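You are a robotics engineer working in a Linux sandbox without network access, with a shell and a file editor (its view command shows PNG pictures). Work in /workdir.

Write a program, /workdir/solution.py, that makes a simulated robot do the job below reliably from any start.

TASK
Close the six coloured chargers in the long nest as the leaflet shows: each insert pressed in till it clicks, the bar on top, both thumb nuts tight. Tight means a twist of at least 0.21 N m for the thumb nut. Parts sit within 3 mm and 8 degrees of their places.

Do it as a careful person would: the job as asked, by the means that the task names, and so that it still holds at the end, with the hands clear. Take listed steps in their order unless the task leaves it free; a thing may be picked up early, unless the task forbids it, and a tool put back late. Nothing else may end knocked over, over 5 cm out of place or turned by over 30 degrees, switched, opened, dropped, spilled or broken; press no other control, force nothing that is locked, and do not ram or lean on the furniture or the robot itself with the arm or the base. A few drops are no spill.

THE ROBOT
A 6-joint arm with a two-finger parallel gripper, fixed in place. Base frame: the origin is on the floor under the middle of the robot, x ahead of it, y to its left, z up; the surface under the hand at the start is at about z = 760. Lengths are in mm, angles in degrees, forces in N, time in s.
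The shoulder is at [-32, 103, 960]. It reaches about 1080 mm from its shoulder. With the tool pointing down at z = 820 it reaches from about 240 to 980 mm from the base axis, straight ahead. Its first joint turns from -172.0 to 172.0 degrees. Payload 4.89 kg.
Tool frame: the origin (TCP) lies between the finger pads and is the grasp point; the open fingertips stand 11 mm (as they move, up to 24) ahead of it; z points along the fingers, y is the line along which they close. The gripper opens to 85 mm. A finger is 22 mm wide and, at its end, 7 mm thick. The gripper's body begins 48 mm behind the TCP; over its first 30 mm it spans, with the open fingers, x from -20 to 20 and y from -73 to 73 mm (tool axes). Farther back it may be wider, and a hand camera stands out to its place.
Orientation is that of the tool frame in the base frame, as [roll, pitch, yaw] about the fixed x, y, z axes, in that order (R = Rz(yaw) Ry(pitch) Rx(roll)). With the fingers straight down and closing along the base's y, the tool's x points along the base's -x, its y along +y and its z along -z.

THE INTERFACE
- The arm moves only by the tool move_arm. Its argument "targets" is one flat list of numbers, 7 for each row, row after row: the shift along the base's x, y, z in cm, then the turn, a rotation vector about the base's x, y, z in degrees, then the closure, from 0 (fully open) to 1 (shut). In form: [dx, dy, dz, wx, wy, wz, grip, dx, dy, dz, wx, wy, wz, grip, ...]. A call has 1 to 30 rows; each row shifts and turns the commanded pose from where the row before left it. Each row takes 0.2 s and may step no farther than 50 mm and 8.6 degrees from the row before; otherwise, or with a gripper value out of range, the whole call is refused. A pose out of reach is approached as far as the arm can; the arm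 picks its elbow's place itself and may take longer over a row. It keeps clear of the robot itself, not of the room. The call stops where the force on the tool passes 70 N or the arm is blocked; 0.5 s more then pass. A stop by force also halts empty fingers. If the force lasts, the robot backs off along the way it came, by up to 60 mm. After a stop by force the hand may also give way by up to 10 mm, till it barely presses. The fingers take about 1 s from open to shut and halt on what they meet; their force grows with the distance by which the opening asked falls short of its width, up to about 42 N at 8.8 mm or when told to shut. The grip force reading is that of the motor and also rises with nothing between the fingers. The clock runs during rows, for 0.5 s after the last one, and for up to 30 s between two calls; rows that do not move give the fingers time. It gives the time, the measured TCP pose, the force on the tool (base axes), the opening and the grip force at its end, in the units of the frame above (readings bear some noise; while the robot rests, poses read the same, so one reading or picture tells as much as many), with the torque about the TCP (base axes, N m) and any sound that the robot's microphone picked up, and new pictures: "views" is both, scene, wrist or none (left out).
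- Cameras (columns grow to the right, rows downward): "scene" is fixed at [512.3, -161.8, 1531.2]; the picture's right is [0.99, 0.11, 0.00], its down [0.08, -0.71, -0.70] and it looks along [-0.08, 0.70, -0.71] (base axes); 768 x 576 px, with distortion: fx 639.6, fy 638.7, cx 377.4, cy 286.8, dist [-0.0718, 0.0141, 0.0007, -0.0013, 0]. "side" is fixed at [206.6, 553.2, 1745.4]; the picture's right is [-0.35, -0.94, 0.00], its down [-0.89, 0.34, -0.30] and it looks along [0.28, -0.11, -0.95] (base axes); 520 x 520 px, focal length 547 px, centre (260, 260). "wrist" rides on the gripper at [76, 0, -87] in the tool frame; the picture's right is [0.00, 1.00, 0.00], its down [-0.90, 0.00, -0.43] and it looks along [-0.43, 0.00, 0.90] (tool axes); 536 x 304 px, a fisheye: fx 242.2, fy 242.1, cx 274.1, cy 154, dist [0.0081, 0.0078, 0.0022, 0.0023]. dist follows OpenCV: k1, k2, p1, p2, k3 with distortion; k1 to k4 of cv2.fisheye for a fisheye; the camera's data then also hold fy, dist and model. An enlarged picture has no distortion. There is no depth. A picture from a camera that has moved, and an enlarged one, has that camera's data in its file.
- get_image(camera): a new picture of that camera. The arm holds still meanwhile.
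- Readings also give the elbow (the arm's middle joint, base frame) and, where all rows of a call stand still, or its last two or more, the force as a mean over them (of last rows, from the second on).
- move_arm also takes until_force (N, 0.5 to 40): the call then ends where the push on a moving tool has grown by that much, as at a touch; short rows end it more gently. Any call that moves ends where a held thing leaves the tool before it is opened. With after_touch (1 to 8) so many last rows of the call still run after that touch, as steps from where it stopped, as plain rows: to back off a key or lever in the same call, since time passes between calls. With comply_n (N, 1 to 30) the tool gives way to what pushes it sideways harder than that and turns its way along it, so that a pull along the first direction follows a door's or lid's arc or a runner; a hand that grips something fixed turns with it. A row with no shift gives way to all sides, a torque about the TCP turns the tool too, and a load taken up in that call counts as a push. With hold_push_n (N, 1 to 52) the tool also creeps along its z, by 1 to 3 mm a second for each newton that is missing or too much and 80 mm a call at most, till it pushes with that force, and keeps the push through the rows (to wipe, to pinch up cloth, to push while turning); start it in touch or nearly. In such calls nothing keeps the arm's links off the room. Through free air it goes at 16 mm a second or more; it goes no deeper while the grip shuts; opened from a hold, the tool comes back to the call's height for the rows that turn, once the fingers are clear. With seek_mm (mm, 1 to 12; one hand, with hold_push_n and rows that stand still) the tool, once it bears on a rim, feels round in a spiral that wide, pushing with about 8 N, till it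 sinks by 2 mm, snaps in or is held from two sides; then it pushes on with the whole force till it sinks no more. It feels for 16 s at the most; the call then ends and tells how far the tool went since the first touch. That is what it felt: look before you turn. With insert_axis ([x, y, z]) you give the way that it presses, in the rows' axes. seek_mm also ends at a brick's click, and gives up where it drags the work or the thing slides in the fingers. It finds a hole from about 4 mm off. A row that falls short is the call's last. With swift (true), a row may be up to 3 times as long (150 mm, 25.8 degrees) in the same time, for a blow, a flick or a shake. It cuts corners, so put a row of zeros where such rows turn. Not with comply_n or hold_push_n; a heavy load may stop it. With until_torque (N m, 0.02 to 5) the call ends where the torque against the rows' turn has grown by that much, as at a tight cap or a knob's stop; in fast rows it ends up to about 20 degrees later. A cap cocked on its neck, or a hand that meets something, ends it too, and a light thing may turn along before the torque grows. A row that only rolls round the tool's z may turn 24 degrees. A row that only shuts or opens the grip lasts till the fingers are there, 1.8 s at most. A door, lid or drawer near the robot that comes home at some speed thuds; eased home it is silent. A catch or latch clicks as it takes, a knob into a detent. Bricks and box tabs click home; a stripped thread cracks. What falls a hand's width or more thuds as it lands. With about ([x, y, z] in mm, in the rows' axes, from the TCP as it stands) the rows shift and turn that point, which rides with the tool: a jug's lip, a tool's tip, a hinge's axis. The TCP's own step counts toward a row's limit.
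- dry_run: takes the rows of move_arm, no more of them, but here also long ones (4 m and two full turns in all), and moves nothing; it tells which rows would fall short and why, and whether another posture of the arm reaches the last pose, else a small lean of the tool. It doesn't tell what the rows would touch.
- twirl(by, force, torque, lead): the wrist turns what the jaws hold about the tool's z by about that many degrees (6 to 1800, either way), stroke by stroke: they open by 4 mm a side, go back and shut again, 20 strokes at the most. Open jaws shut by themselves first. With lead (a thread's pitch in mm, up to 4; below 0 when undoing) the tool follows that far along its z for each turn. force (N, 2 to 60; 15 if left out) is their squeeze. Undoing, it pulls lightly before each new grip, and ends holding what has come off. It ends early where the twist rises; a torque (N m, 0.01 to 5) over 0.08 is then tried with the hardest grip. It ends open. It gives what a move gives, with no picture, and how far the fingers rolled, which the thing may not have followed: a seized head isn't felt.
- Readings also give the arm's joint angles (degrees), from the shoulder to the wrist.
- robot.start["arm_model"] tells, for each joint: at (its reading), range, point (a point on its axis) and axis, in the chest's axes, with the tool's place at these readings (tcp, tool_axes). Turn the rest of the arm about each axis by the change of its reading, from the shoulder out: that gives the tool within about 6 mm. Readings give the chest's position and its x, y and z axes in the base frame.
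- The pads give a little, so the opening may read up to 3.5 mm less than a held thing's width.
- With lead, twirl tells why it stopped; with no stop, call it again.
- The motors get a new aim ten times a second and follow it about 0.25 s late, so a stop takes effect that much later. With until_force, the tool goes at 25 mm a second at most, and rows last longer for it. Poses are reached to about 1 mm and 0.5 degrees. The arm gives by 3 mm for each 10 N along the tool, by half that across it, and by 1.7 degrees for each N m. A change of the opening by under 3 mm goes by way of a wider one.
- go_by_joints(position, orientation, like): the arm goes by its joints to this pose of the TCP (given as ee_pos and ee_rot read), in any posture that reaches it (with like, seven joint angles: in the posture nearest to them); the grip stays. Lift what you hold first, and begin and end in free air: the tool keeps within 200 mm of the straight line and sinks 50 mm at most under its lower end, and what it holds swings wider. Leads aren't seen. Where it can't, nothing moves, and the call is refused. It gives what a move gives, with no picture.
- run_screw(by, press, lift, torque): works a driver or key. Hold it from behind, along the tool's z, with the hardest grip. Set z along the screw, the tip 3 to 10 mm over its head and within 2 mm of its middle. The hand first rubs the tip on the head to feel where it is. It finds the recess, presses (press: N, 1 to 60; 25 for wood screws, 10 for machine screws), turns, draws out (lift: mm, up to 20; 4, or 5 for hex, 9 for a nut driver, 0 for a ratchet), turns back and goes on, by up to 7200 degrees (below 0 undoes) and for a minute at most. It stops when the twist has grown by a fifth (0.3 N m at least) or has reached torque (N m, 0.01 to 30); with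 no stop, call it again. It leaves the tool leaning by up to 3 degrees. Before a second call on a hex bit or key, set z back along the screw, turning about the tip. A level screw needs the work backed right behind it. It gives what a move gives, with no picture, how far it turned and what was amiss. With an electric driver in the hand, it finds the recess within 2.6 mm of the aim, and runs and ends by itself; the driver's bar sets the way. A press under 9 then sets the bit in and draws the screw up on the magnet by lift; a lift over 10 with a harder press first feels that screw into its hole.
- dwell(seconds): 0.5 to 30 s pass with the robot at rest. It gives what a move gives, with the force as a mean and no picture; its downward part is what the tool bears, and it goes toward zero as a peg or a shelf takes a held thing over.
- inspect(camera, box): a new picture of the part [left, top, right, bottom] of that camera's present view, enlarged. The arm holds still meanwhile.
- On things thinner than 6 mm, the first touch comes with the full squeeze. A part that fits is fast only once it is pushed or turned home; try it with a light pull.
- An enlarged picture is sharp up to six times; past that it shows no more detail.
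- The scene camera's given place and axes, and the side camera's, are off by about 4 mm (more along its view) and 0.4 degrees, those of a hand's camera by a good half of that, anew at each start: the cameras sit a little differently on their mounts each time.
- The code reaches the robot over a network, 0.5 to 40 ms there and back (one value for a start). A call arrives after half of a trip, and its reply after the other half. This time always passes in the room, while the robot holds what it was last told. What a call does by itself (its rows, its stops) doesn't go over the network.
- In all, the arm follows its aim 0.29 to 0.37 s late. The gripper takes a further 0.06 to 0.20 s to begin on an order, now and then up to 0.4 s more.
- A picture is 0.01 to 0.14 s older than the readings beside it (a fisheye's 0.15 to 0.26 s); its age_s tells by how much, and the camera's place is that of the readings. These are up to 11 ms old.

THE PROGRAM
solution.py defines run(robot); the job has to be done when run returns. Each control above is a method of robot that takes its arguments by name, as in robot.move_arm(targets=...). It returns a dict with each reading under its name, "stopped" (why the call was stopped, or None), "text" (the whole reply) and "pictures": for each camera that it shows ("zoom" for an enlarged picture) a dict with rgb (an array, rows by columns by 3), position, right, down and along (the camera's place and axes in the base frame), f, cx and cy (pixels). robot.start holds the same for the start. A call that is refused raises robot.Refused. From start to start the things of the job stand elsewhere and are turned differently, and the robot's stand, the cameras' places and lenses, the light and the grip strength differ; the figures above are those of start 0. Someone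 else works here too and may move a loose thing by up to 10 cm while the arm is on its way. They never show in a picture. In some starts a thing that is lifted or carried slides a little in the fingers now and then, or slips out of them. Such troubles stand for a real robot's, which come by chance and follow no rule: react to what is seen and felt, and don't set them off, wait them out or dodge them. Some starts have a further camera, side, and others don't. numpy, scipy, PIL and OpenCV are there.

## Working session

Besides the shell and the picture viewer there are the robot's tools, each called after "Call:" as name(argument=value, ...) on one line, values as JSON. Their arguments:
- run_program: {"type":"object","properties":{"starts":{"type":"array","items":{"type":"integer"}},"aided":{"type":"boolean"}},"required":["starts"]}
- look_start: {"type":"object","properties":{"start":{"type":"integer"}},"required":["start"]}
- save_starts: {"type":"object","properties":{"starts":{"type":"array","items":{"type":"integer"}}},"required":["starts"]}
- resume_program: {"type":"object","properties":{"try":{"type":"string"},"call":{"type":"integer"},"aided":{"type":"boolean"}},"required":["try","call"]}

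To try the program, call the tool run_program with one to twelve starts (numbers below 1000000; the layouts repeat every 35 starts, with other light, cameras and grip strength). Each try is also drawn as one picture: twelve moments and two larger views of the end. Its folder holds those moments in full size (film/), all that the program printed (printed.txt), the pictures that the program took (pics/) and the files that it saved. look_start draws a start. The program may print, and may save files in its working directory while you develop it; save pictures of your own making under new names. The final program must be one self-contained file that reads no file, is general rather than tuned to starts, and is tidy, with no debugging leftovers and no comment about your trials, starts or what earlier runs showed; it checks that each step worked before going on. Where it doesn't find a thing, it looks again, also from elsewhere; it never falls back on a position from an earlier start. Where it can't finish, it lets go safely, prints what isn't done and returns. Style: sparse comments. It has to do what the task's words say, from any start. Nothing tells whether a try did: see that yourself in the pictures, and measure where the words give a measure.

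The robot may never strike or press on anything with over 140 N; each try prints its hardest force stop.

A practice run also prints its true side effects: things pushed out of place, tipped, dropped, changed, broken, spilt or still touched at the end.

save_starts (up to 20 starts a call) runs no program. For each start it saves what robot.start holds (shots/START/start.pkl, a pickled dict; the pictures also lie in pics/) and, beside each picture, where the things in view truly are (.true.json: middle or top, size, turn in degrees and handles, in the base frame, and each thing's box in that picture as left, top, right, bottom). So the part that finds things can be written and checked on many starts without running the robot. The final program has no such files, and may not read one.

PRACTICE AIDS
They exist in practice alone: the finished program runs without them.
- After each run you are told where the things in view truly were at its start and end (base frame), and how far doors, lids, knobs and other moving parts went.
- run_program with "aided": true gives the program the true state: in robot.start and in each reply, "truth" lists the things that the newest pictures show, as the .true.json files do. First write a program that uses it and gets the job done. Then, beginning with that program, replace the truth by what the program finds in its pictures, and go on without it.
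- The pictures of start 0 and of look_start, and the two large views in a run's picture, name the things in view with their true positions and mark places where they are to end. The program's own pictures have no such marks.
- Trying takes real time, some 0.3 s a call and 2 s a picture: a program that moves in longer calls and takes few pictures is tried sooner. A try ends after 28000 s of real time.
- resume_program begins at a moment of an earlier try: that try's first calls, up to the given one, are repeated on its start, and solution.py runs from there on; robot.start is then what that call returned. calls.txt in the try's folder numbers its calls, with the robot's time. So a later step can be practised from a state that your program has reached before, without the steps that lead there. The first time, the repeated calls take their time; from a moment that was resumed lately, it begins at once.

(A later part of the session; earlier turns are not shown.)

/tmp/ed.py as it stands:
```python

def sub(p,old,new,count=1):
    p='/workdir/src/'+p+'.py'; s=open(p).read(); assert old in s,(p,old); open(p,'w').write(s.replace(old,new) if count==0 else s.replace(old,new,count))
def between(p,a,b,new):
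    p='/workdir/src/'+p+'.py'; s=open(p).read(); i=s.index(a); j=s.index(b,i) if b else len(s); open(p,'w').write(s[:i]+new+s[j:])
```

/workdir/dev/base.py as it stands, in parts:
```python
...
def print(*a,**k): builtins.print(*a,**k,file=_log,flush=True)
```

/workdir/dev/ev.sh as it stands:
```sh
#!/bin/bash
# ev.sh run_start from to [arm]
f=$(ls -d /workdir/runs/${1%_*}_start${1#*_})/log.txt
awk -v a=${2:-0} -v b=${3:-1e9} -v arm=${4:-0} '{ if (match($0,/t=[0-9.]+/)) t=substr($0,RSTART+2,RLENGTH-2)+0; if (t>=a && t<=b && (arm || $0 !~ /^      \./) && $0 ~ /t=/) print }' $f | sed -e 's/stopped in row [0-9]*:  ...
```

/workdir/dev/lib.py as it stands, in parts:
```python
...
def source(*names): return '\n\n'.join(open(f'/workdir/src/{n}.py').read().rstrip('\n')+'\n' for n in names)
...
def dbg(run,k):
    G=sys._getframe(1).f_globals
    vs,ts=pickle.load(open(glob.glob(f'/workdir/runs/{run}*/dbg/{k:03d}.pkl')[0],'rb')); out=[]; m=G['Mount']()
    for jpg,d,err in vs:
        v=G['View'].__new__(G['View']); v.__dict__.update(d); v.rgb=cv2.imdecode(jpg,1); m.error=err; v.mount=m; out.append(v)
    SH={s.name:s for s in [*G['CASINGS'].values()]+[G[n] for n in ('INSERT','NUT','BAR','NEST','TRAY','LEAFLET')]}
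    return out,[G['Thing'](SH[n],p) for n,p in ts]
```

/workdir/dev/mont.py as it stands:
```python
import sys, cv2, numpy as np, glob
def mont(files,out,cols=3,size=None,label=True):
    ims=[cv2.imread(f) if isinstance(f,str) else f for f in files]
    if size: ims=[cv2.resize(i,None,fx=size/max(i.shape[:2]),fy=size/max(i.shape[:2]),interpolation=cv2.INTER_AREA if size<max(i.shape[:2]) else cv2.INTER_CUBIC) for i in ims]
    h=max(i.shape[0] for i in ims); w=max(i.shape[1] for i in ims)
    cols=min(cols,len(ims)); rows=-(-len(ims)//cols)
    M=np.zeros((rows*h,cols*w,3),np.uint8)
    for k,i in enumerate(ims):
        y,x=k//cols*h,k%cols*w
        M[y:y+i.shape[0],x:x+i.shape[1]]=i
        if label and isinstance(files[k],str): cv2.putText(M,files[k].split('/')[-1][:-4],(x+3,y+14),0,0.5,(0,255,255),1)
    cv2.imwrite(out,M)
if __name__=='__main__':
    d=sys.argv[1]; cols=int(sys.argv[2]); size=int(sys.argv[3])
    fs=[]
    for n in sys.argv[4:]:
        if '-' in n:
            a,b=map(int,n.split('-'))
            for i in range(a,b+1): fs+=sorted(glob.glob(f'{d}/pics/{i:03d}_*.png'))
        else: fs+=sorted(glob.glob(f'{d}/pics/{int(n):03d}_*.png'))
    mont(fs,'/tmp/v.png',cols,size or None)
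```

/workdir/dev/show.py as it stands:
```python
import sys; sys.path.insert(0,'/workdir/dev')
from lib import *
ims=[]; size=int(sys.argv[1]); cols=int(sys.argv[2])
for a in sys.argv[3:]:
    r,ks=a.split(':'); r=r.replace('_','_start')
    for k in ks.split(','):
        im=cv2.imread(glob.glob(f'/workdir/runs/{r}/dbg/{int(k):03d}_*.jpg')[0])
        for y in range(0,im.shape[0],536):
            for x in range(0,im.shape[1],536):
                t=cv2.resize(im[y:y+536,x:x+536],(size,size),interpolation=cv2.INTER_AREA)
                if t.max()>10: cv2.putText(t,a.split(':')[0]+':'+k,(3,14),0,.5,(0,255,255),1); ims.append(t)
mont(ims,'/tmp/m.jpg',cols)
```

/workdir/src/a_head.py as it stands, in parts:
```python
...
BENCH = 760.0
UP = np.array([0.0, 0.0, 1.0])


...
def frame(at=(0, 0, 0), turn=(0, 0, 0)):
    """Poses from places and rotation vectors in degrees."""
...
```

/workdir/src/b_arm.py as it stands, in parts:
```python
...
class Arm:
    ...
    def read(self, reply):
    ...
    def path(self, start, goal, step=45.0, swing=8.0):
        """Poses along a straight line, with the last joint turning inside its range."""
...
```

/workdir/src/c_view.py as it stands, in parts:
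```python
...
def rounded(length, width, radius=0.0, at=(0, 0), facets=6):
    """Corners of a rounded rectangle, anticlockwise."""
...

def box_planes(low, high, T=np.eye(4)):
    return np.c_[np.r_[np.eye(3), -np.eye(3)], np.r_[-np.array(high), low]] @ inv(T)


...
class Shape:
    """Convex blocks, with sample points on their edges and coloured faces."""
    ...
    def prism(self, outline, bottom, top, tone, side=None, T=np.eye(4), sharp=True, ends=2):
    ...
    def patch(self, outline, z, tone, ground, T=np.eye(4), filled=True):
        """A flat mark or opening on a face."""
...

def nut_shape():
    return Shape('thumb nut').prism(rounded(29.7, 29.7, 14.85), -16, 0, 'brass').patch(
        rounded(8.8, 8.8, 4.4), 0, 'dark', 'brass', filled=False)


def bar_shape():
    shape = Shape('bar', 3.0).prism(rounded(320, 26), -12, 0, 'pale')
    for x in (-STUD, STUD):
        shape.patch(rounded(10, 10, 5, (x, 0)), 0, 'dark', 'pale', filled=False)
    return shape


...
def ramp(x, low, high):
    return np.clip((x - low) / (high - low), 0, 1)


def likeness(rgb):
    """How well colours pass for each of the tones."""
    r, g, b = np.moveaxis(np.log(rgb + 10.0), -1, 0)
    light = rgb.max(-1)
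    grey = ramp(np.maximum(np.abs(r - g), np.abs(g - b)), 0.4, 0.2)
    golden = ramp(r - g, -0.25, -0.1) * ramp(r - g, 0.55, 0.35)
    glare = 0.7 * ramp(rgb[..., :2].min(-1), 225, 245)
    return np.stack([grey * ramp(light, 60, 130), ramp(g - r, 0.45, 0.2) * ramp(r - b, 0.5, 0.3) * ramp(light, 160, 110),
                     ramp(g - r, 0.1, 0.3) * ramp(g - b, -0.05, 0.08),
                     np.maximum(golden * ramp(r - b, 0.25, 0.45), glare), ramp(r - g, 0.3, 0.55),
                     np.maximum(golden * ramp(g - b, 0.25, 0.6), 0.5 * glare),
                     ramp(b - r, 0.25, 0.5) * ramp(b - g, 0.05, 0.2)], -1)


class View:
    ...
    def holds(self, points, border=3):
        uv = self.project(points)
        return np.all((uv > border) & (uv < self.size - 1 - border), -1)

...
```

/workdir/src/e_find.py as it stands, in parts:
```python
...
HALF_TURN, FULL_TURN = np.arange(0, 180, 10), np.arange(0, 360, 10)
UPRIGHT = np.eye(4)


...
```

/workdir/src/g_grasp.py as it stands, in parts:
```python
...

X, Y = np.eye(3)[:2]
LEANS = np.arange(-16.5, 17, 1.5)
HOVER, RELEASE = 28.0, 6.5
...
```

View /workdir/runs/021_start0/film.png

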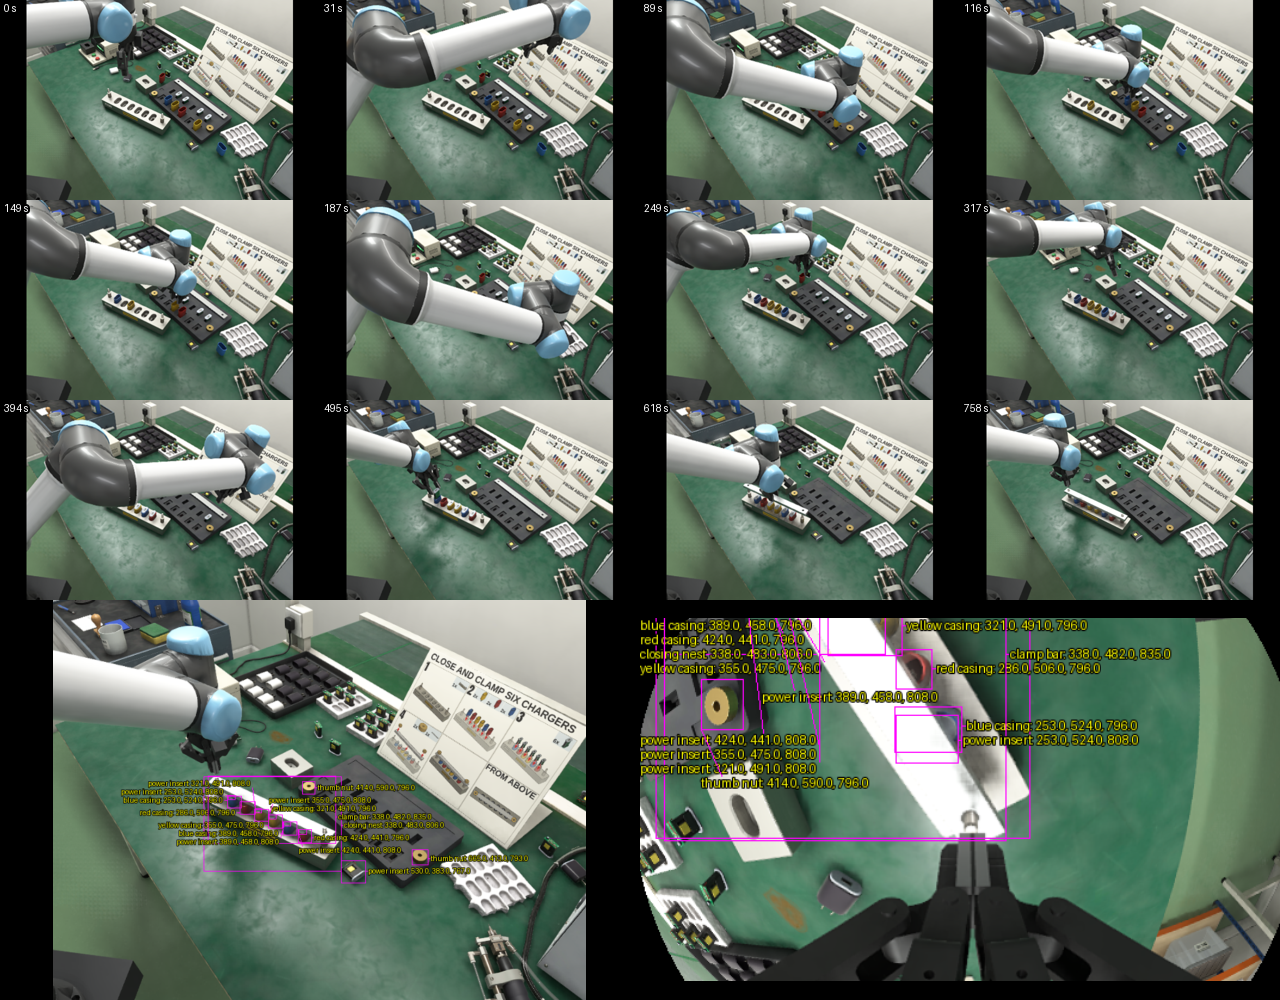

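```bash
cd /workdir; for s in 0 1 3 5; do echo == $s; W=175 dev/ev.sh 020_$s | grep -E "direct|park|hold|lowered|TROUBLE|pressed" | awk '/direct insert|park/{f=1} /direct bar/{f=0} f' | sed -e 's/| truth ins/|/' -e 's/\[.*snap.*\]/snap/' | head -60; done
```

```text
== 0
t=277 direct insert 6 0 4.22 1.0 0.0 28.0
t=292 [030] hold 0.54 11 [0.22 0.05 0.44] [-0.55 -0.11 0.29] | [ 0.33 -0.63 0.02] yaw 64.0 tilt 1
t=299 lowered (0, 0) 3 3.25 [0.34 0.25]
t=307 pressed 15 -0.26 snap
t=317 direct insert 5 0 4.03 0.37 0.0 28.0
t=332 [034] hold 0.56 11 [0.18 0.05 0.46] [-0.39 0.33 0.29] | [-0.63 -0.02 0.38] yaw 64.0 tilt 0
t=339 lowered (0, 0) 3 3.01 [0.21 0.13]
t=347 pressed 15 -0.16 snap
t=357 direct insert 4 0 4.1 0.62 0.0 28.0
t=372 [038] hold 0.55 11 [-0.39 0.01 -0. ] [-0.15 -0.08 0.27] | [-0.22 0.25 -0.06] yaw 64.0 tilt 1
t=379 lowered (0, 0) 3 3.47 [0.15 0.94]
t=387 pressed 15 0.04 snap
t=398 direct insert 3 0 4.09 0.58 0.0 28.0
t=413 [042] hold 0.58 11 [ 0.1 0.09 -0.01] [-0.47 0.26 0.1 ] | [ 0.12 -0.19 -0.1 ] yaw 64.0 tilt 0
t=419 lowered (0, 0) 3 3.93 [-0.48 0.05]
t=427 pressed 15 -0.06 snap
t=443 park 2 1.39 0.0 41.6 [492.11 265.57 769.71]
t=476 direct insert 1 1 46.75 60.84 0.0 49.0
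t=492 [048] hold 0.76 1 [ 0.74 -0.17 0.75] [ 1.09 2.35 -1.08] | [-0.28 0.31 0.25] yaw 65.0 tilt 2
t=498 lowered (0, 0) 3 6.09 [-0.11 -0.3 ]
t=508 pressed 15 -0.16 snap
t=521 park 3 26.32 0.0 51.0 [548.26 280.14 769.61]
t=552 direct insert 2 1 46.75 60.82 0.0 49.0
t=568 [054] hold 0.78 1 [ 0.86 -0.09 0.16] [ 0.67 2.75 -0.42] | [-0.39 0.35 0.49] yaw 64.0 tilt 2
t=574 lowered (0, 0) 3 6.87 [ 0.03 -0.07]
t=584 pressed 15 -0.16 snap
== 1
t=484 direct insert 1 0 4.11 0.65 0.0 28.0
t=501 [035] hold 0.51 11 [0.91 0.19 0.01] [-0.9 0.42 0.62] | [ 0.04 0.07 -0.38] yaw -131.0 tilt 1
t=507 lowered (0, 0) 3 4.21 [-0.28 -0.42]
t=520 pressed 15 -0.59 snap
t=530 direct insert 2 0 4.11 0.65 0.0 28.0
t=548 [039] hold 0.55 11 [ 1.05 0.02 -0.18] [-1.11 0.96 0.26] | [ 0.15 -0.26 -0.7 ] yaw -132.0 tilt 1
t=554 lowered (0, 0) 3 4.28 [-0.01 0.1 ]
t=566 pressed 15 -0.39 snap
t=576 direct insert 3 0 3.97 0.19 0.0 28.0
t=593 [043] hold 0.51 11 [0.57 0.1 0.43] [-0.03 0.31 0.09] | [ 0.07 0.32 -0.37] yaw -132.0 tilt 0
t=600 lowered (0, 0) 3 3.73 [ 0.22 -0.45]
t=612 pressed 15 -0.59 snap
t=623 direct insert 4 0 4.1 0.6 0.0 28.0
t=640 [047] hold 0.5 11 [0.93 0.08 0.09] [-0.27 1.07 0.34] | [ 0.41 0.49 -0.63] yaw -132.0 tilt 1
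t=647 lowered (0, 0) 3 3.15 [0.66 0.29]
t=659 pressed 15 -0.59 snap
t=671 direct insert 5 0 4.12 0.69 0.0 28.0
t=687 [051] hold 0.52 11 [1.33 0.1 1.99] [-0.14 0.69 0.04] | [0.96 0.78 0.29] yaw -132.0 tilt 0
t=693 lowered (0, 0) 3 2.18 [0. 0.32]
t=705 pressed 15 -0.59 snap
t=717 park 2 9.4 0.0 41.6 [295.23 522.88 771.17]
t=748 park 2 6.15 0.0 41.6 [274.44 531.72 769.43]
t=784 direct insert 6 1 49.33 36.11 0.0 49.0
t=804 [059] hold 0.47 11 [-4.25 0.01 2.23] [-0.09 1.71 -0.38] | [-0.07 0.68 -4.45] yaw -124.0 tilt 2
t=808 lowered (0, 0) 3 27.99 [-0.06 0.16]
t=809 lowered (0, 0) 8 27.29 [0.14 0.06]
t=811 [060] hold 0.45 11 [-0.03 0. 0.8 ] [-0.1 15.1 0.1] | [-4.11 4.98 -4.74] yaw -124.0 tilt 4
t=815 lowered (0, 0) 3 30.54 [0.03 0.05]
t=816 lowered (0, 0) 8 29.77 [-0.17 0.25]
t=818 [061] hold 0.53 11 [0.12 0.01 0.11] [ 0.04 0.02 -0.03] | [-4.16 5.4 -6.98] yaw -124.0 tilt 20
t=822 lowered (1.5, 0) 3 30.22 [-0.08 0.3 ]
t=824 lowered (1.5, 0) 8 29.14 [ 0.42 -0.4 ]
t=825 [062] hold 0.47 11 [-0.3 0.03 -0.26] [ 0.03 -0.02 -0.07] | [-5.1 5.61 -7.4 ] yaw -124.0 tilt 25
t=830 lowered (-1.5, 0) 3 26.7 [-0.25 0.23]
t=831 lowered (-1.5, 0) 8 25.4 [0.15 0.33]
t=832 [063] hold 0.42 11 [-0.12 -0.04 0.01] [ 0.12 -0.04 -0.14] | [-6.84 5.61 -8.97] yaw -123.0 tilt 32
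t=838 lowered (0, 1.5) 3 13.76 [-0.61 -0.41]
t=848 pressed 15 -9.29 []
t=853 pressed 25 -9.49 []
t=857 pressed 36 6.21 []
t=858 TROUBLE the insert 6 does not click in
t=902 TROUBLE the insert is not where it was seen
t=980 TROUBLE the insert is not where it was seen
t=1104 TROUBLE no insert was found that can be taken
t=1208 direct insert 6 1 85.5 46.67 -6.0 49.0
t=1218 TROUBLE the insert is no longer there
t=1295 TROUBLE the insert is not where it was seen
t=1405 TROUBLE the insert is not where it was seen
t=1514 TROUBLE no insert was found that can be taken
== 3
t=300 direct insert 1 1 15.12 0.41 0.0 49.0
t=316 [030] hold 0.68 3 [-1.22 0.13 1.47] [-0.85 0.53 0.03] | [ 0.65 -0.88 -2.9 ] yaw -134.0 tilt 1
t=323 lowered (0, 0) 3 4.11 [-0.36 -0.95]
t=333 pressed 15 0.12 snap
t=344 direct insert 6 1 15.16 0.52 0.0 49.0
t=361 [034] hold 0.43 11 [-1.27 -0.09 0.85] [-0. -0.49 0.12] | [ 1.1 -0.65 -2.18] yaw -147.0 tilt 1
t=366 lowered (0, 0) 3 31.43 [-0.82 -0.52]
t=367 lowered (0, 0) 8 29.13 [ 0.28 -0.02]
t=369 [035] hold 0.25 11 [-1.88 -0.25 3.81] [ 1.75 1.48 -0.36] | [ 4.08 -3.19 -7.67] yaw -153.0 tilt 6
t=374 lowered (0, 0) 3 29.52 [0.68 0.08]
t=375 lowered (0, 0) 8 29.22 [0.28 0.48]
t=376 [036] hold 0.26 11 [ 0.59 -0.35 0.02] [ 2.58 0.53 -0.62] | [ 1.96 -2.05 -4.19] yaw -155.0 tilt 6
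t=381 lowered (1.5, 0) 3 29.32 [-0.37 0.06]
t=382 lowered (1.5, 0) 8 28.52 [0.13 0.26]
t=384 [037] hold 0.24 11 [ 1.52 -0.3 0.73] [ 2.32 0.81 -0.47] | [ 1.93 -2.34 -5.5 ] yaw -156.0 tilt 9
t=389 lowered (-1.5, 0) 3 29.12 [-0.46 0.21]
t=390 lowered (-1.5, 0) 8 27.82 [0.74 0.61]
t=392 [038] hold 0.26 11 [-1.11 -0.26 2.61] [ 1.98 20.13 -0.66] | [ 0.74 -0.65 -6.67] yaw -157.0 tilt 13
t=396 lowered (0, 1.5) 3 28.32 [-0.09 -0.97]
t=398 lowered (0, 1.5) 8 27.52 [-0.39 -0.97]
t=399 [039] hold 0.24 11 [ 1.76 -0.35 1.5 ] [ 1.57 16.91 -0.96] | [-0.2 0. -5.88] yaw -157.0 tilt 16
t=404 lowered (0, -1.5) 3 32.82 [-0.54 1.04]
t=405 [040] hold 0.26 11 [ 1.39 -0.41 1.57] [ 1.98 14.05 -0.71] | [ 0.88 -0.8 -6.4 ] yaw -157.0 tilt 16
t=410 lowered (2, 2) 3 28.02 [-0.06 -0.09]
t=411 lowered (2, 2) 8 27.22 [ 0.34 -0.09]
t=413 [041] hold 0.27 11 [-0.52 -0.28 3.35] [ 1.59 18.73 -0.63] | [ 2.09 -1.34 -8.16] yaw -158.0 tilt 18
t=417 lowered (-2, -2) 3 32.92 [-0.37 0.16]
t=419 [042] hold 0.25 11 [ 1.55 -0.31 0.8 ] [ 1.75 15.74 -0.83] | [ 0.55 -1.45 -5.8 ] yaw -158.0 tilt 18
t=423 lowered (2, -2) 3 32.82 [-0.19 0.23]
t=425 [043] hold 0.25 11 [ 1.21 -0.3 0.95] [ 1.69 15.38 -0.68] | [ 0.85 -1.69 -5.77] yaw -158.0 tilt 18
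t=429 lowered (-2, 2) 3 32.02 [0.26 0.34]
t=431 TROUBLE the insert 6 does not go in
t=494 direct insert 2 1 32.7 29.0 0.0 49.0
t=511 [048] hold 0.76 1 [ 0.68 0.34 -0.75] [0.01 1.78 0.31] | [-0.1 -0.74 -0.84] yaw -135.0 tilt 1
t=517 lowered (0, 0) 3 7.05 [ 0.44 -0.48]
t=528 pressed 15 -0.08 snap
t=546 direct insert 3 1 15.13 0.45 0.0 49.0
t=568 [053] hold 0.76 1 [-0.43 -0. 0.68] [ 0.27 -0.47 -0.11] | [-0.21 0.32 -1.39] yaw -135.0 tilt 0
t=574 lowered (0, 0) 3 3.71 [-0.19 0.18]
t=585 pressed 15 -0.18 snap
t=605 direct insert 6 1 46.68 35.61 0.0 49.0
t=625 [058] hold 0.46 11 [ 1. -0.03 0.65] [-0.95 0.98 1.19] | [ 0.66 -0.89 -0.94] yaw -135.0 tilt 3
t=631 lowered (0, 0) 3 10.39 [-0.31 -0.67]
t=642 pressed 15 0.12 snap
t=663 direct insert 5 1 63.77 45.89 0.0 49.0
t=682 [063] hold 0.6 11 [0.6 0.01 1.3 ] [0.13 0.96 0.45] | [ 0.82 -0.87 -0.97] yaw -135.0 tilt 1
t=688 lowered (0, 0) 3 5.53 [0.38 0.46]
t=699 pressed 15 0.02 snap
t=771 direct insert 4 1 28.35 24.51 0.0 49.0
t=788 [075] hold 0.73 1 [-0.24 0.33 -0.42] [-0.24 1.08 -0.17] | [ 0.34 -0.53 -0.8 ] yaw -134.0 tilt 0
t=794 lowered (0, 0) 3 4.73 [ 0.63 -0.51]
t=805 pressed 15 0.22 snap
== 5
t=504 direct insert 1 0 4.09 0.57 0.0 28.0
t=518 [036] hold 0.53 11 [ 0.17 -0.04 -0.43] [0.02 0.97 0.11] | [-0.36 -0.39 -0.5 ] yaw 43.0 tilt 1
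t=524 lowered (0, 0) 3 4.64 [-0.42 -0.14]
t=532 pressed 15 -0.24 snap
t=544 direct insert 2 0 4.09 0.57 0.0 28.0
t=559 [040] hold 0.54 11 [-1.81 -0.01 3.15] [-0.42 -2.39 0.24] | [ 2.17 2.2 -4.01] yaw 43.0 tilt 1
t=564 lowered (0, 0) 3 31.24 [ 0.37 -0.25]
t=565 lowered (0, 0) 8 31.14 [ 0.37 -0.35]
t=566 [041] hold 0.5 11 [ 0.08 -0.15 -0.21] [ 0.52 0.04 -0.67] | [ 3.18 1.67 -3.99] yaw 44.0 tilt 3
t=571 lowered (0, 0) 3 31.45 [0.22 0.23]
t=572 lowered (0, 0) 8 31.15 [0.32 0.23]
t=573 [042] hold 0.53 11 [0.2 0.01 0.09] [-0.51 0.12 0.21] | [ 2.26 1.66 -4.37] yaw 43.0 tilt 4
t=578 lowered (1.5, 0) 3 31.27 [-0.17 -0.94]
t=579 lowered (1.5, 0) 8 30.97 [ 0.13 -1.04]
t=581 [043] hold 0.51 11 [-0.27 -0.1 -0.03] [ 1.12 0.85 -0.58] | [ 3.07 0.84 -4.55] yaw 43.0 tilt 4
t=585 lowered (-1.5, 0) 3 31.41 [-0.25 -0.66]
t=586 lowered (-1.5, 0) 8 31.31 [-0.15 -0.56]
t=588 [044] hold 0.52 11 [0.11 0. 0.32] [-0.83 0.23 0.17] | [ 2.24 1.53 -4.75] yaw 42.0 tilt 4
t=592 lowered (0, 1.5) 3 31.2 [-0.64 0.08]
t=594 lowered (0, 1.5) 8 30.99 [-0.34 0.38]
t=595 [045] hold 0.54 11 [-0.1 -0.06 -0.49] [ 0.23 0.44 -0.14] | [ 2.47 1.9 -4.16] yaw 43.0 tilt 4
t=599 lowered (0, -1.5) 3 31.5 [-0.1 0.16]
t=601 lowered (0, -1.5) 8 31.3 [0.2 0.06]
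t=602 [046] hold 0.51 11 [ 0. -0.06 0.21] [ 0.58 0.52 -0.38] | [ 2.68 0.74 -4.35] yaw 43.0 tilt 4
t=607 lowered (2, 2) 3 31.3 [ 0.27 -0.02]
t=608 lowered (2, 2) 8 31.2 [ 0.17 -0.02]
t=609 [047] hold 0.5 11 [-0.17 -0.05 0.86] [ 0.24 -0.99 -0.12] | [ 3.85 1.66 -4.9 ] yaw 42.0 tilt 4
t=614 lowered (-2, -2) 3 30.52 [-0.24 -0.18]
t=615 lowered (-2, -2) 8 30.42 [-0.14 -0.28]
t=617 [048] hold 0.51 11 [-0.17 0.05 -0.42] [-1.15 0.42 0.34] | [ 3.14 1.97 -5. ] yaw 42.0 tilt 4
t=621 lowered (2, -2) 3 30.46 [ 0.35 -0.47]
t=624 lowered (2, -2) 8 0.56 [-0.05 0.43]
t=632 pressed 15 -0.14 snap
t=643 direct insert 3 0 4.01 0.33 0.0 28.0
t=658 [052] hold 0.48 11 [ 0.38 -0.02 0.49] [0.14 0.45 0.06] | [ 0.12 -0.52 -1.38] yaw 43.0 tilt 0
t=664 lowered (0, 0) 3 2.35 [-0.03 0.21]
t=672 pressed 15 -0.34 snap
t=686 park 3 38.23 0.0 51.0 [308.04 590.5 769.49]
t=721 direct insert 5 1 68.88 31.26 0.0 49.0
t=739 [058] hold 0.71 1 [-1.31 -0.1 -0.92] [ 0.41 -0.08 0.1 ] | [ 0.33 0.91 -0.5 ] yaw 43.0 tilt 2
t=744 lowered (0, 0) 3 9.97 [-0.47 -0.13]
t=755 pressed 15 -0.24 snap
t=771 park 2 6.62 0.0 41.6 [286.98 598.8 769.76]
t=800 direct insert 4 1 46.8 46.0 0.0 49.0
t=803 TROUBLE the insert is no longer there
t=853 direct insert 4 1 26.74 19.14 0.0 49.0
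t=869 [067] hold 0.75 1 [ 0.42 -0.02 -0.54] [0.15 0.63 0.21] | [ 0.23 -0.08 0.45] yaw 42.0 tilt 1
t=875 lowered (0, 0) 3 5.05 [-0.31 -0.28]
t=885 pressed 15 -0.24 snap
t=944 direct insert 6 1 76.73 55.78 0.0 49.0
t=962 [076] hold 0.75 1 [0.76 0.03 1.5 ] [-0.21 0.48 0.61] | [-0.92 0.7 -0.46] yaw 43.0 tilt 1
t=968 lowered (0, 0) 3 6.33 [0.38 0.02]
t=978 pressed 15 -0.24 snap
```

```bash
cd /workdir; python3 dev/show.py 430 3 020_5:40,36 020_0:30 020_1:59 020_3:30,34
```

```text
(no output)
```

View /tmp/m.jpg

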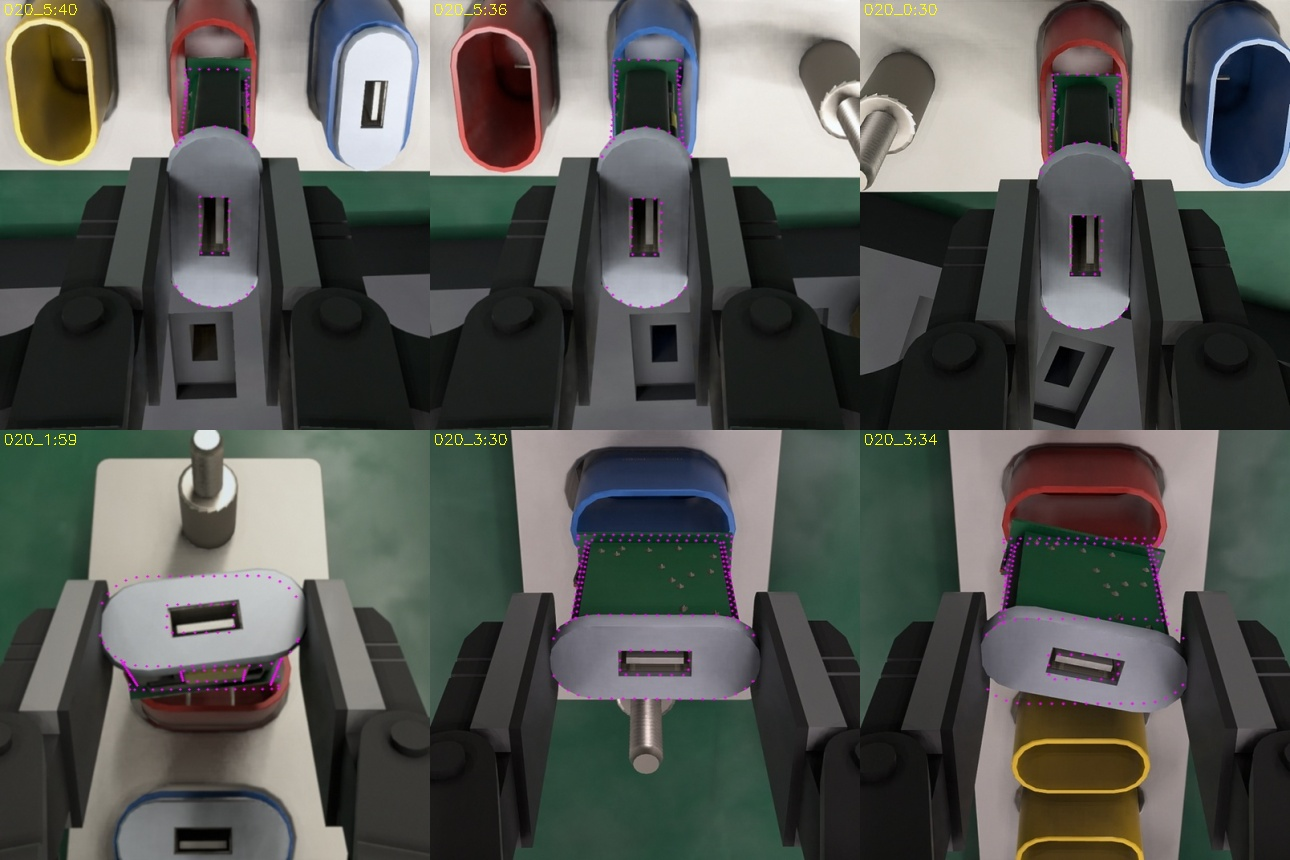

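```bash
cd /workdir; for s in 0 1 3 5; do echo == $s; W=175 dev/ev.sh 020_$s | grep -E "hold|TROUBLE" | grep -v -E "truth ins|thumb" | sed -e 's/| truth [a-z]* [a-z]*/|/' | head -12; done; W=200 dev/ev.sh 020_3 815 892 1 | cut -c1-170
```

```text
== 0
t=92 [006] hold 0.68 1 [-0.23 -0.11 -0.48] [ 0.12 -0.22 -0.05] | [ 0.3 -0.09 -0.2 ] yaw 64.0 tilt 0
t=125 [010] hold 0.58 11 [-0.15 -0.16 -0.18] [-0.41 0.22 0.13] | [0.42 0.42 0.14] yaw 64.0 tilt 1
t=158 [014] hold 0.7 1 [-0.64 0.02 0. ] [-0.32 -0.13 -0.05] | [ 0.37 0.18 -0.08] yaw 64.0 tilt 1
t=190 [018] hold 0.64 11 [-0.32 -0.07 -0.54] [ 0.69 -0.12 -0.14] | [0.45 0.03 0.35] yaw 65.0 tilt 0
t=223 [022] hold 0.61 11 [-0.07 -0.19 -0.08] [-0.61 0.02 0.47] | [-0.2 0.01 -0.23] yaw 64.0 tilt 1
t=258 [026] hold 0.64 11 [-0.12 -0.09 0.17] [ 1.32 0.17 -0.08] | [ 0.52 -0.14 -0.66] yaw -116.0 tilt 1
t=618 [058] hold 0.7 1 [ 0.01 -0.07 0.67] [0.02 0.16 0.16] | [-0.25 0.24 -1.99] yaw 154.0 tilt 0
== 1
t=96 [006] hold 0.63 11 [-0.8 0.07 -2.54] [ 0.33 -1.64 -0.24] | [-1.14 -1.36 -2.94] yaw -131.0 tilt 0
t=104 [007] hold 0.7 1 [ 0.58 0.09 -1.1 ] [-0.11 0.63 0.04] | [-1.35 -1. -1.94] yaw -132.0 tilt 2
t=139 [011] hold 0.58 11 [0.39 0.19 0.46] [-0.14 0.33 0.26] | [ 0.4 0.08 -1.49] yaw -132.0 tilt 0
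t=175 [015] hold 0.78 1 [0.99 0.32 0.18] [-0.15 0.23 0.6 ] | [ 0.45 0.03 -0.55] yaw -131.0 tilt 0
t=214 [019] hold 0.7 1 [0.37 0.25 0.16] [-0.03 0.2 0.21] | [ 0.28 -0.34 -0.46] yaw -131.0 tilt 0
t=246 [023] hold 0.61 11 [-0.02 0.32 0.15] [-0.62 0.31 0.12] | [ 0.67 0.99 -0.56] yaw 48.0 tilt 1
t=265 TROUBLE no blue casing was found that can be taken
t=344 TROUBLE no blue casing was found that can be taken
t=465 [031] hold 0.6 11 [0.61 0.23 0.43] [0.03 0.06 0.37] | [ 0.56 0.04 -0.53] yaw -131.0 tilt 0
t=858 TROUBLE the insert 6 does not click in
t=902 TROUBLE the insert is not where it was seen
t=980 TROUBLE the insert is not where it was seen
== 3
t=89 [006] hold 0.67 2 [ 0.3 0.29 -0.03] [-0.44 -0.06 0.17] | [-0.73 0.54 -1.17] yaw 46.0 tilt 1
t=128 [010] hold 0.73 1 [ 0.45 0.06 -0.35] [-0.12 -0.17 0.04] | [-0.29 -0.03 -0.3 ] yaw 46.0 tilt 0
t=160 [014] hold 0.65 1 [-0.09 0.18 -0.69] [ 0.04 0.15 -0.03] | [-0.24 0.29 -0.6 ] yaw 46.0 tilt 0
t=200 [018] hold 0.67 1 [ 0.42 0.13 -0.3 ] [-1.41 0.09 0.3 ] | [-0.56 0.33 -0.15] yaw -134.0 tilt 2
t=243 [022] hold 0.71 1 [ 0.12 0.26 -0.12] [0.41 0.01 0.05] | [-0.58 -0.05 -0.66] yaw 46.0 tilt 0
t=279 [026] hold 0.62 11 [-0.28 0.32 0.28] [-0.8 0.26 0.22] | [-0.88 -0.03 -0.73] yaw 46.0 tilt 1
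t=431 TROUBLE the insert 6 does not go in
t=835 TROUBLE stopped in row 10: the held thing left the tool; the commanded pose is now the measured one
t=889 TROUBLE stopped in row 10: the held thing left the tool; the commanded pose is now the measured one
t=967 [085] hold 0.54 11 [ 0. 0.11 -1.59] [-0. 0.03 0.01] | [ 0.2 -0.47 -0.71] yaw -44.0 tilt 1
== 5
t=92 [006] hold 0.72 1 [-0.21 -0.12 -0.09] [-0.61 0.02 -0.11] | [-0.13 -0.56 -0.24] yaw 44.0 tilt 0
t=124 [010] hold 0.65 11 [ 0.58 -0.28 -0.06] [-0.34 -0.08 -0.18] | [-0.24 -0.01 -0.96] yaw 43.0 tilt 0
t=156 [014] hold 0.64 11 [ 0.49 -0.17 -0.33] [-0.24 0.12 -0.16] | [-0.33 -0.67 -0.53] yaw 43.0 tilt 0
t=213 [019] hold 0.66 1 [ 0.67 -0.25 -0.52] [-0.27 -0.1 -0.14] | [ 0.22 -0.19 -0.32] yaw 43.0 tilt 0
t=273 [024] hold 0.83 1 [ 0.68 -0.2 -0.21] [0.7 0.05 0.18] | [-0.77 0.49 -0.54] yaw -137.0 tilt 0
t=292 TROUBLE no yellow casing was found that can be taken
t=372 TROUBLE no yellow casing was found that can be taken
t=484 [032] hold 0.76 1 [-0.01 -0.17 -0.07] [-0.75 -0.02 0.15] | [-0.32 -0.61 -0.29] yaw 43.0 tilt 1
t=803 TROUBLE the insert is no longer there
t=1013 [080] hold 0.74 1 [-0.01 -0.08 0.17] [ 0.03 -0.12 -0.1 ] | [ 0.56 -0.72 -1.83] yaw 133.0 tilt 1
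t=1018 [081] hold 0.82 1 [-0.01 -0.07 0.39] [ 0.01 -0.05 0.06] | [ 1.06 -0.7 -3.32] yaw 133.0 tilt 1
 . t=817.4 [683.0, 530.7, 932.4] [-170.8, -19.0, 11.5] err [ 0.13 -1.53 1.23] F [0.0, -0.8, -0.2] w 0.1 
t=817 [077] study bar 0.97 [694.56 663.64 789.23] 0.12 | truth clamp bar [-0.44 -0.36 -2.77] yaw -45.0 tilt 0
t=817 direct bar 0 16.29 0.12 0.0 38.0
 . t=824.3 [693.4, 659.7, 940.0] [174.0, 0.8, 143.2] err [-0.77 0.47 0.23] F [-0.3, 0.8, 0.2] w 38.1 
 . t=826.2 [696.2, 664.5, 841.2] [179.0, -0.4, 135.5] err [ 1.63 0.87 -0.07] F [0.5, -0.4, -0.6] w 38.1 
t=826 [078] last look 0.94 [0.13 0.06 0.14] | truth clamp bar [-0.35 -0.32 -2.63] yaw -45.0 tilt 0
 . t=827.7 [694.9, 664.6, 833.1] [179.0, -0.4, 135.5] err [0.23 0.97 0.73] F [-0.2, -0.9, 0.2] w 38.1 
 . t=829.4 [695.2, 664.1, 813.2] [179.9, 0.0, 135.5] err [ 0.52 0.45 -0.18] F [0.3, 0.5, -1.1] w 38.1 
 . t=830.9 [695.2, 663.9, 813.2] [180.0, 0.0, 135.5] err [ 0.51 0.24 -0.08] F [-0.5, -0.3, 0.1] w 25.9 
t=831 gripped [ 0.48 0.24 -0.18] 25.9
 . t=832.0 [693.9, 663.5, 841.5] [179.0, -0.4, 135.5] err [-0.79 -0.16 0.22] F [-0.1, 0.0, -2.0] w 25.9 
 . t=834.7 [459.5, 552.8, 905.6] [178.9, 0.1, 135.6] err [33.11 17.74 12.02] F [-0.4, 0.6, 1.5] w 0.3 stopped in row 10: the held thing left the tool; the commanded pose 
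t=835 TROUBLE stopped in row 10: the held thing left the tool; the commanded pose is now the measured one
 . t=835.8 [461.7, 554.2, 934.4] [178.9, 0.1, 135.5] err [ 2.6 1.8 -1.2] F [0.3, 0.2, 0.0] w 0.3 
 . t=836.8 [461.7, 552.0, 949.2] [178.9, 0.1, 135.5] err [ 2.6 -0.4 -0.5] F [0.0, -0.3, 0.5] w 0.3 
 . t=840.5 [423.3, 595.4, 1079.4] [-179.8, -11.8, 127.1] err [ 2.6 2.6 -0.3] F [-0.7, 0.2, 0.1] w 84.9 
 . t=843.8 [535.2, 756.5, 1079.5] [179.9, -12.0, 65.3] err [ 2.8 0.2 -0.2] F [0.2, 0.3, 0.5] w 84.9 
 . t=846.5 [672.0, 614.3, 1080.9] [179.9, -12.0, 52.2] err [ 1.8 -0.4 1.2] F [-0.1, 0.6, -0.3] w 84.9 
 . t=849.2 [813.0, 475.0, 1078.4] [-179.9, -12.0, 39.7] err [ 3. -0.1 -1.3] F [0.5, -0.6, -0.6] w 84.9 
 . t=852.1 [639.3, 310.1, 1077.4] [179.9, -11.8, 32.7] err [ 2.7 -0.4 -2.3] F [-0.4, 0.3, 0.1] w 84.9 
 . t=854.8 [502.0, 445.5, 1076.0] [179.9, -12.0, 49.5] err [ 3.3 -0.8 -3.7] F [-0.1, 0.1, -0.2] w 84.9 
t=855 [079] survey [('thumb nut', 0.81, ([156., -33., 5.])), ('thumb nut', 0.77, ([-156., -33., 5.])), ('bar', 0.69, ([-29., -0., 6.]))]
 . t=868.3 [553.5, 711.3, 951.5] [-174.8, 1.6, 60.8] err [ 0.3 2.1 -4.1] F [0.5, 1.1, 0.2] w 84.9 
 . t=871.3 [632.6, 470.4, 929.9] [179.5, -21.7, 44.3] err [ 3.1 -2.4 -0.5] F [0.7, -0.2, 0.1] w 84.9 
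t=871 [080] study bar 0.95 [627.28 637.18 791.4 ] 0.05 | truth clamp bar [ 0.28 0.18 -2.6 ] yaw -47.0 tilt 0
t=871 direct bar 0 0.02 0.05 0.0 38.0
 . t=878.3 [630.3, 612.6, 939.3] [-177.4, 1.8, -86.3] err [ 2.7 -0.4 -0.4] F [-0.1, -0.7, 0.0] w 37.8 
 . t=881.0 [631.2, 637.3, 839.9] [-179.9, 0.0, -47.1] err [ 3.9 0.1 -1. ] F [-0.1, 0.2, 0.2] w 37.8 
t=881 [081] last look 0.97 [-0.28 -0.11 -0.05] | truth clamp bar [ 0.05 0.07 -2.65] yaw -47.0 tilt 0
 . t=882.6 [629.2, 637.8, 831.1] [-179.9, 0.0, -47.1] err [ 2.2 0.7 -0.8] F [0.7, -1.0, -0.6] w 37.8 
 . t=884.4 [629.5, 635.9, 813.5] [-179.9, 0.0, -47.1] err [ 2.51 -1.15 0.64] F [-0.5, 0.7, 0.0] w 37.8 
 . t=885.7 [629.5, 635.8, 813.5] [-179.9, 0.0, -47.1] err [ 1.85 -0.95 0.29] F [0.3, -0.4, -0.7] w 26.2 
t=886 gripped [ 2.49 -1.29 0.65] 26.2
 . t=886.8 [628.0, 637.7, 840.5] [-180.0, 0.0, -47.1] err [ 0.35 0.95 -0.71] F [0.4, -0.4, -2.7] w 26.2 
 . t=889.4 [428.0, 534.1, 890.6] [-179.9, 0.1, -44.6] err [-0.25 0.85 -1.31] F [0.1, -0.3, 0.2] w 0.0 stopped in row 10: the held thing left the tool; the commanded pose 
t=889 TROUBLE stopped in row 10: the held thing left the tool; the commanded pose is now the measured one
 . t=890.6 [427.5, 534.9, 919.7] [-179.9, 0.1, -44.6] err [-0.5 0.8 -0.9] F [-0.3, -0.6, 0.5] w 0.0 
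 . t=891.5 [427.7, 532.9, 948.5] [-179.9, 0.1, -44.6] err [-0.3 -1.2 -1.2] F [-0.8, -0.3, 0.4] w 0.0 
```

```bash
cd /workdir; cat > /tmp/e.py <<'E'
exec(open('/tmp/ed.py').read())
between('c_view','def nut_shape','def bar_shape','''def nut_shape():
    """The knurl mirrors its surroundings, so only the flat faces count as brass."""
    shape = Shape('thumb nut').prism(rounded(29.2, 29.2, 14.6), -11, 0, 'brass', 'dark')
    shape.prism(rounded(16, 16, 8), -16, -11, 'brass', 'dark')
    shape.spots = shape.spots[np.abs(shape.spots[:, 5]) > 0.5]
    for z, T in ((0, UPRIGHT), (16, rot('x', 180))):
        shape.patch(rounded(9.2, 9.2, 4.6), z, 'dark', 'brass', T, filled=False)
    return shape


''')
sub('c_view',"    glare = 0.7 * ramp(rgb[..., :2].min(-1), 225, 245)\n","    glare = 0.7 * ramp(rgb[..., :2].min(-1), 185, 220)\n")
sub('c_view',"np.maximum(golden * ramp(g - b, 0.25, 0.6), 0.5 * glare),","np.maximum(golden * ramp(g - b, 0.25, 0.6), glare * ramp(g, 5.45, 5.55) / 2),")
sub('a_head',"UP = np.array([0.0, 0.0, 1.0])\n","X, Y, UP = np.eye(3)\nUPRIGHT = np.eye(4)\n")
sub('e_find',"UPRIGHT = np.eye(4)\n","")
sub('g_grasp',"X, Y = np.eye(3)[:2]\n","")
sub('c_view',"T=np.eye(4)","T=UPRIGHT",0)
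E
python3 /tmp/e.py; cat > /tmp/h1.py <<'E'
import sys,re,time; sys.path.insert(0,'/workdir/dev')
from lib import *
def note(*a,**k): pass
exec(source('a_head','b_arm','c_view','d_fit','e_find'))
# gather in-hand pictures of inserts with truth
D=[]
for s in (0,1,3,5):
    L=open(f'/workdir/runs/020_start{s}/log.txt').read().split('\n'); tool=None; sides=None; first=False
    for l in L:
        m=re.match(r'\s+\. t=\S+ (\[.*?\]) (\[.*?\]).* w (\S+)',l)
        if m: tool=frame(eval(m[1])); tool[:3,:3]=Rotation.from_euler('xyz',eval(m[2]),degrees=True).as_matrix(); w=float(m[3])
        if ' direct ' in l: first=True
        m=re.search(r'\[(\d+)\] hold (\S+) \d+ \[(.*?)\] \[(.*?)\] \| truth (.*?) \[(.*?)\] yaw (\S+) tilt (\S+)',l)
        if m:
            vs,ts=dbg(f'020_start{s}',int(m[1])); f=lambda x: np.array(x.split(),float)
            D.append(dict(id=f'{s}:{m[1]}',view=vs[0],fit=ts[0].pose,name=ts[0].shape.name,slide=frame(f(m[3]),f(m[4])),tool=tool,w=w,first=first,true=ts[0].middle-f(m[6]),yaw=float(m[7]),tilt=float(m[8]))); first=False
for d in D:
    v=d['view']; d['view']=({k:x for k,x in v.__dict__.items() if k!='mount'},v.mount.error)
pickle.dump(D,open('/tmp/holds.pkl','wb')); print(len(D))
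E
python3 /tmp/h1.py
```

```text
82
```

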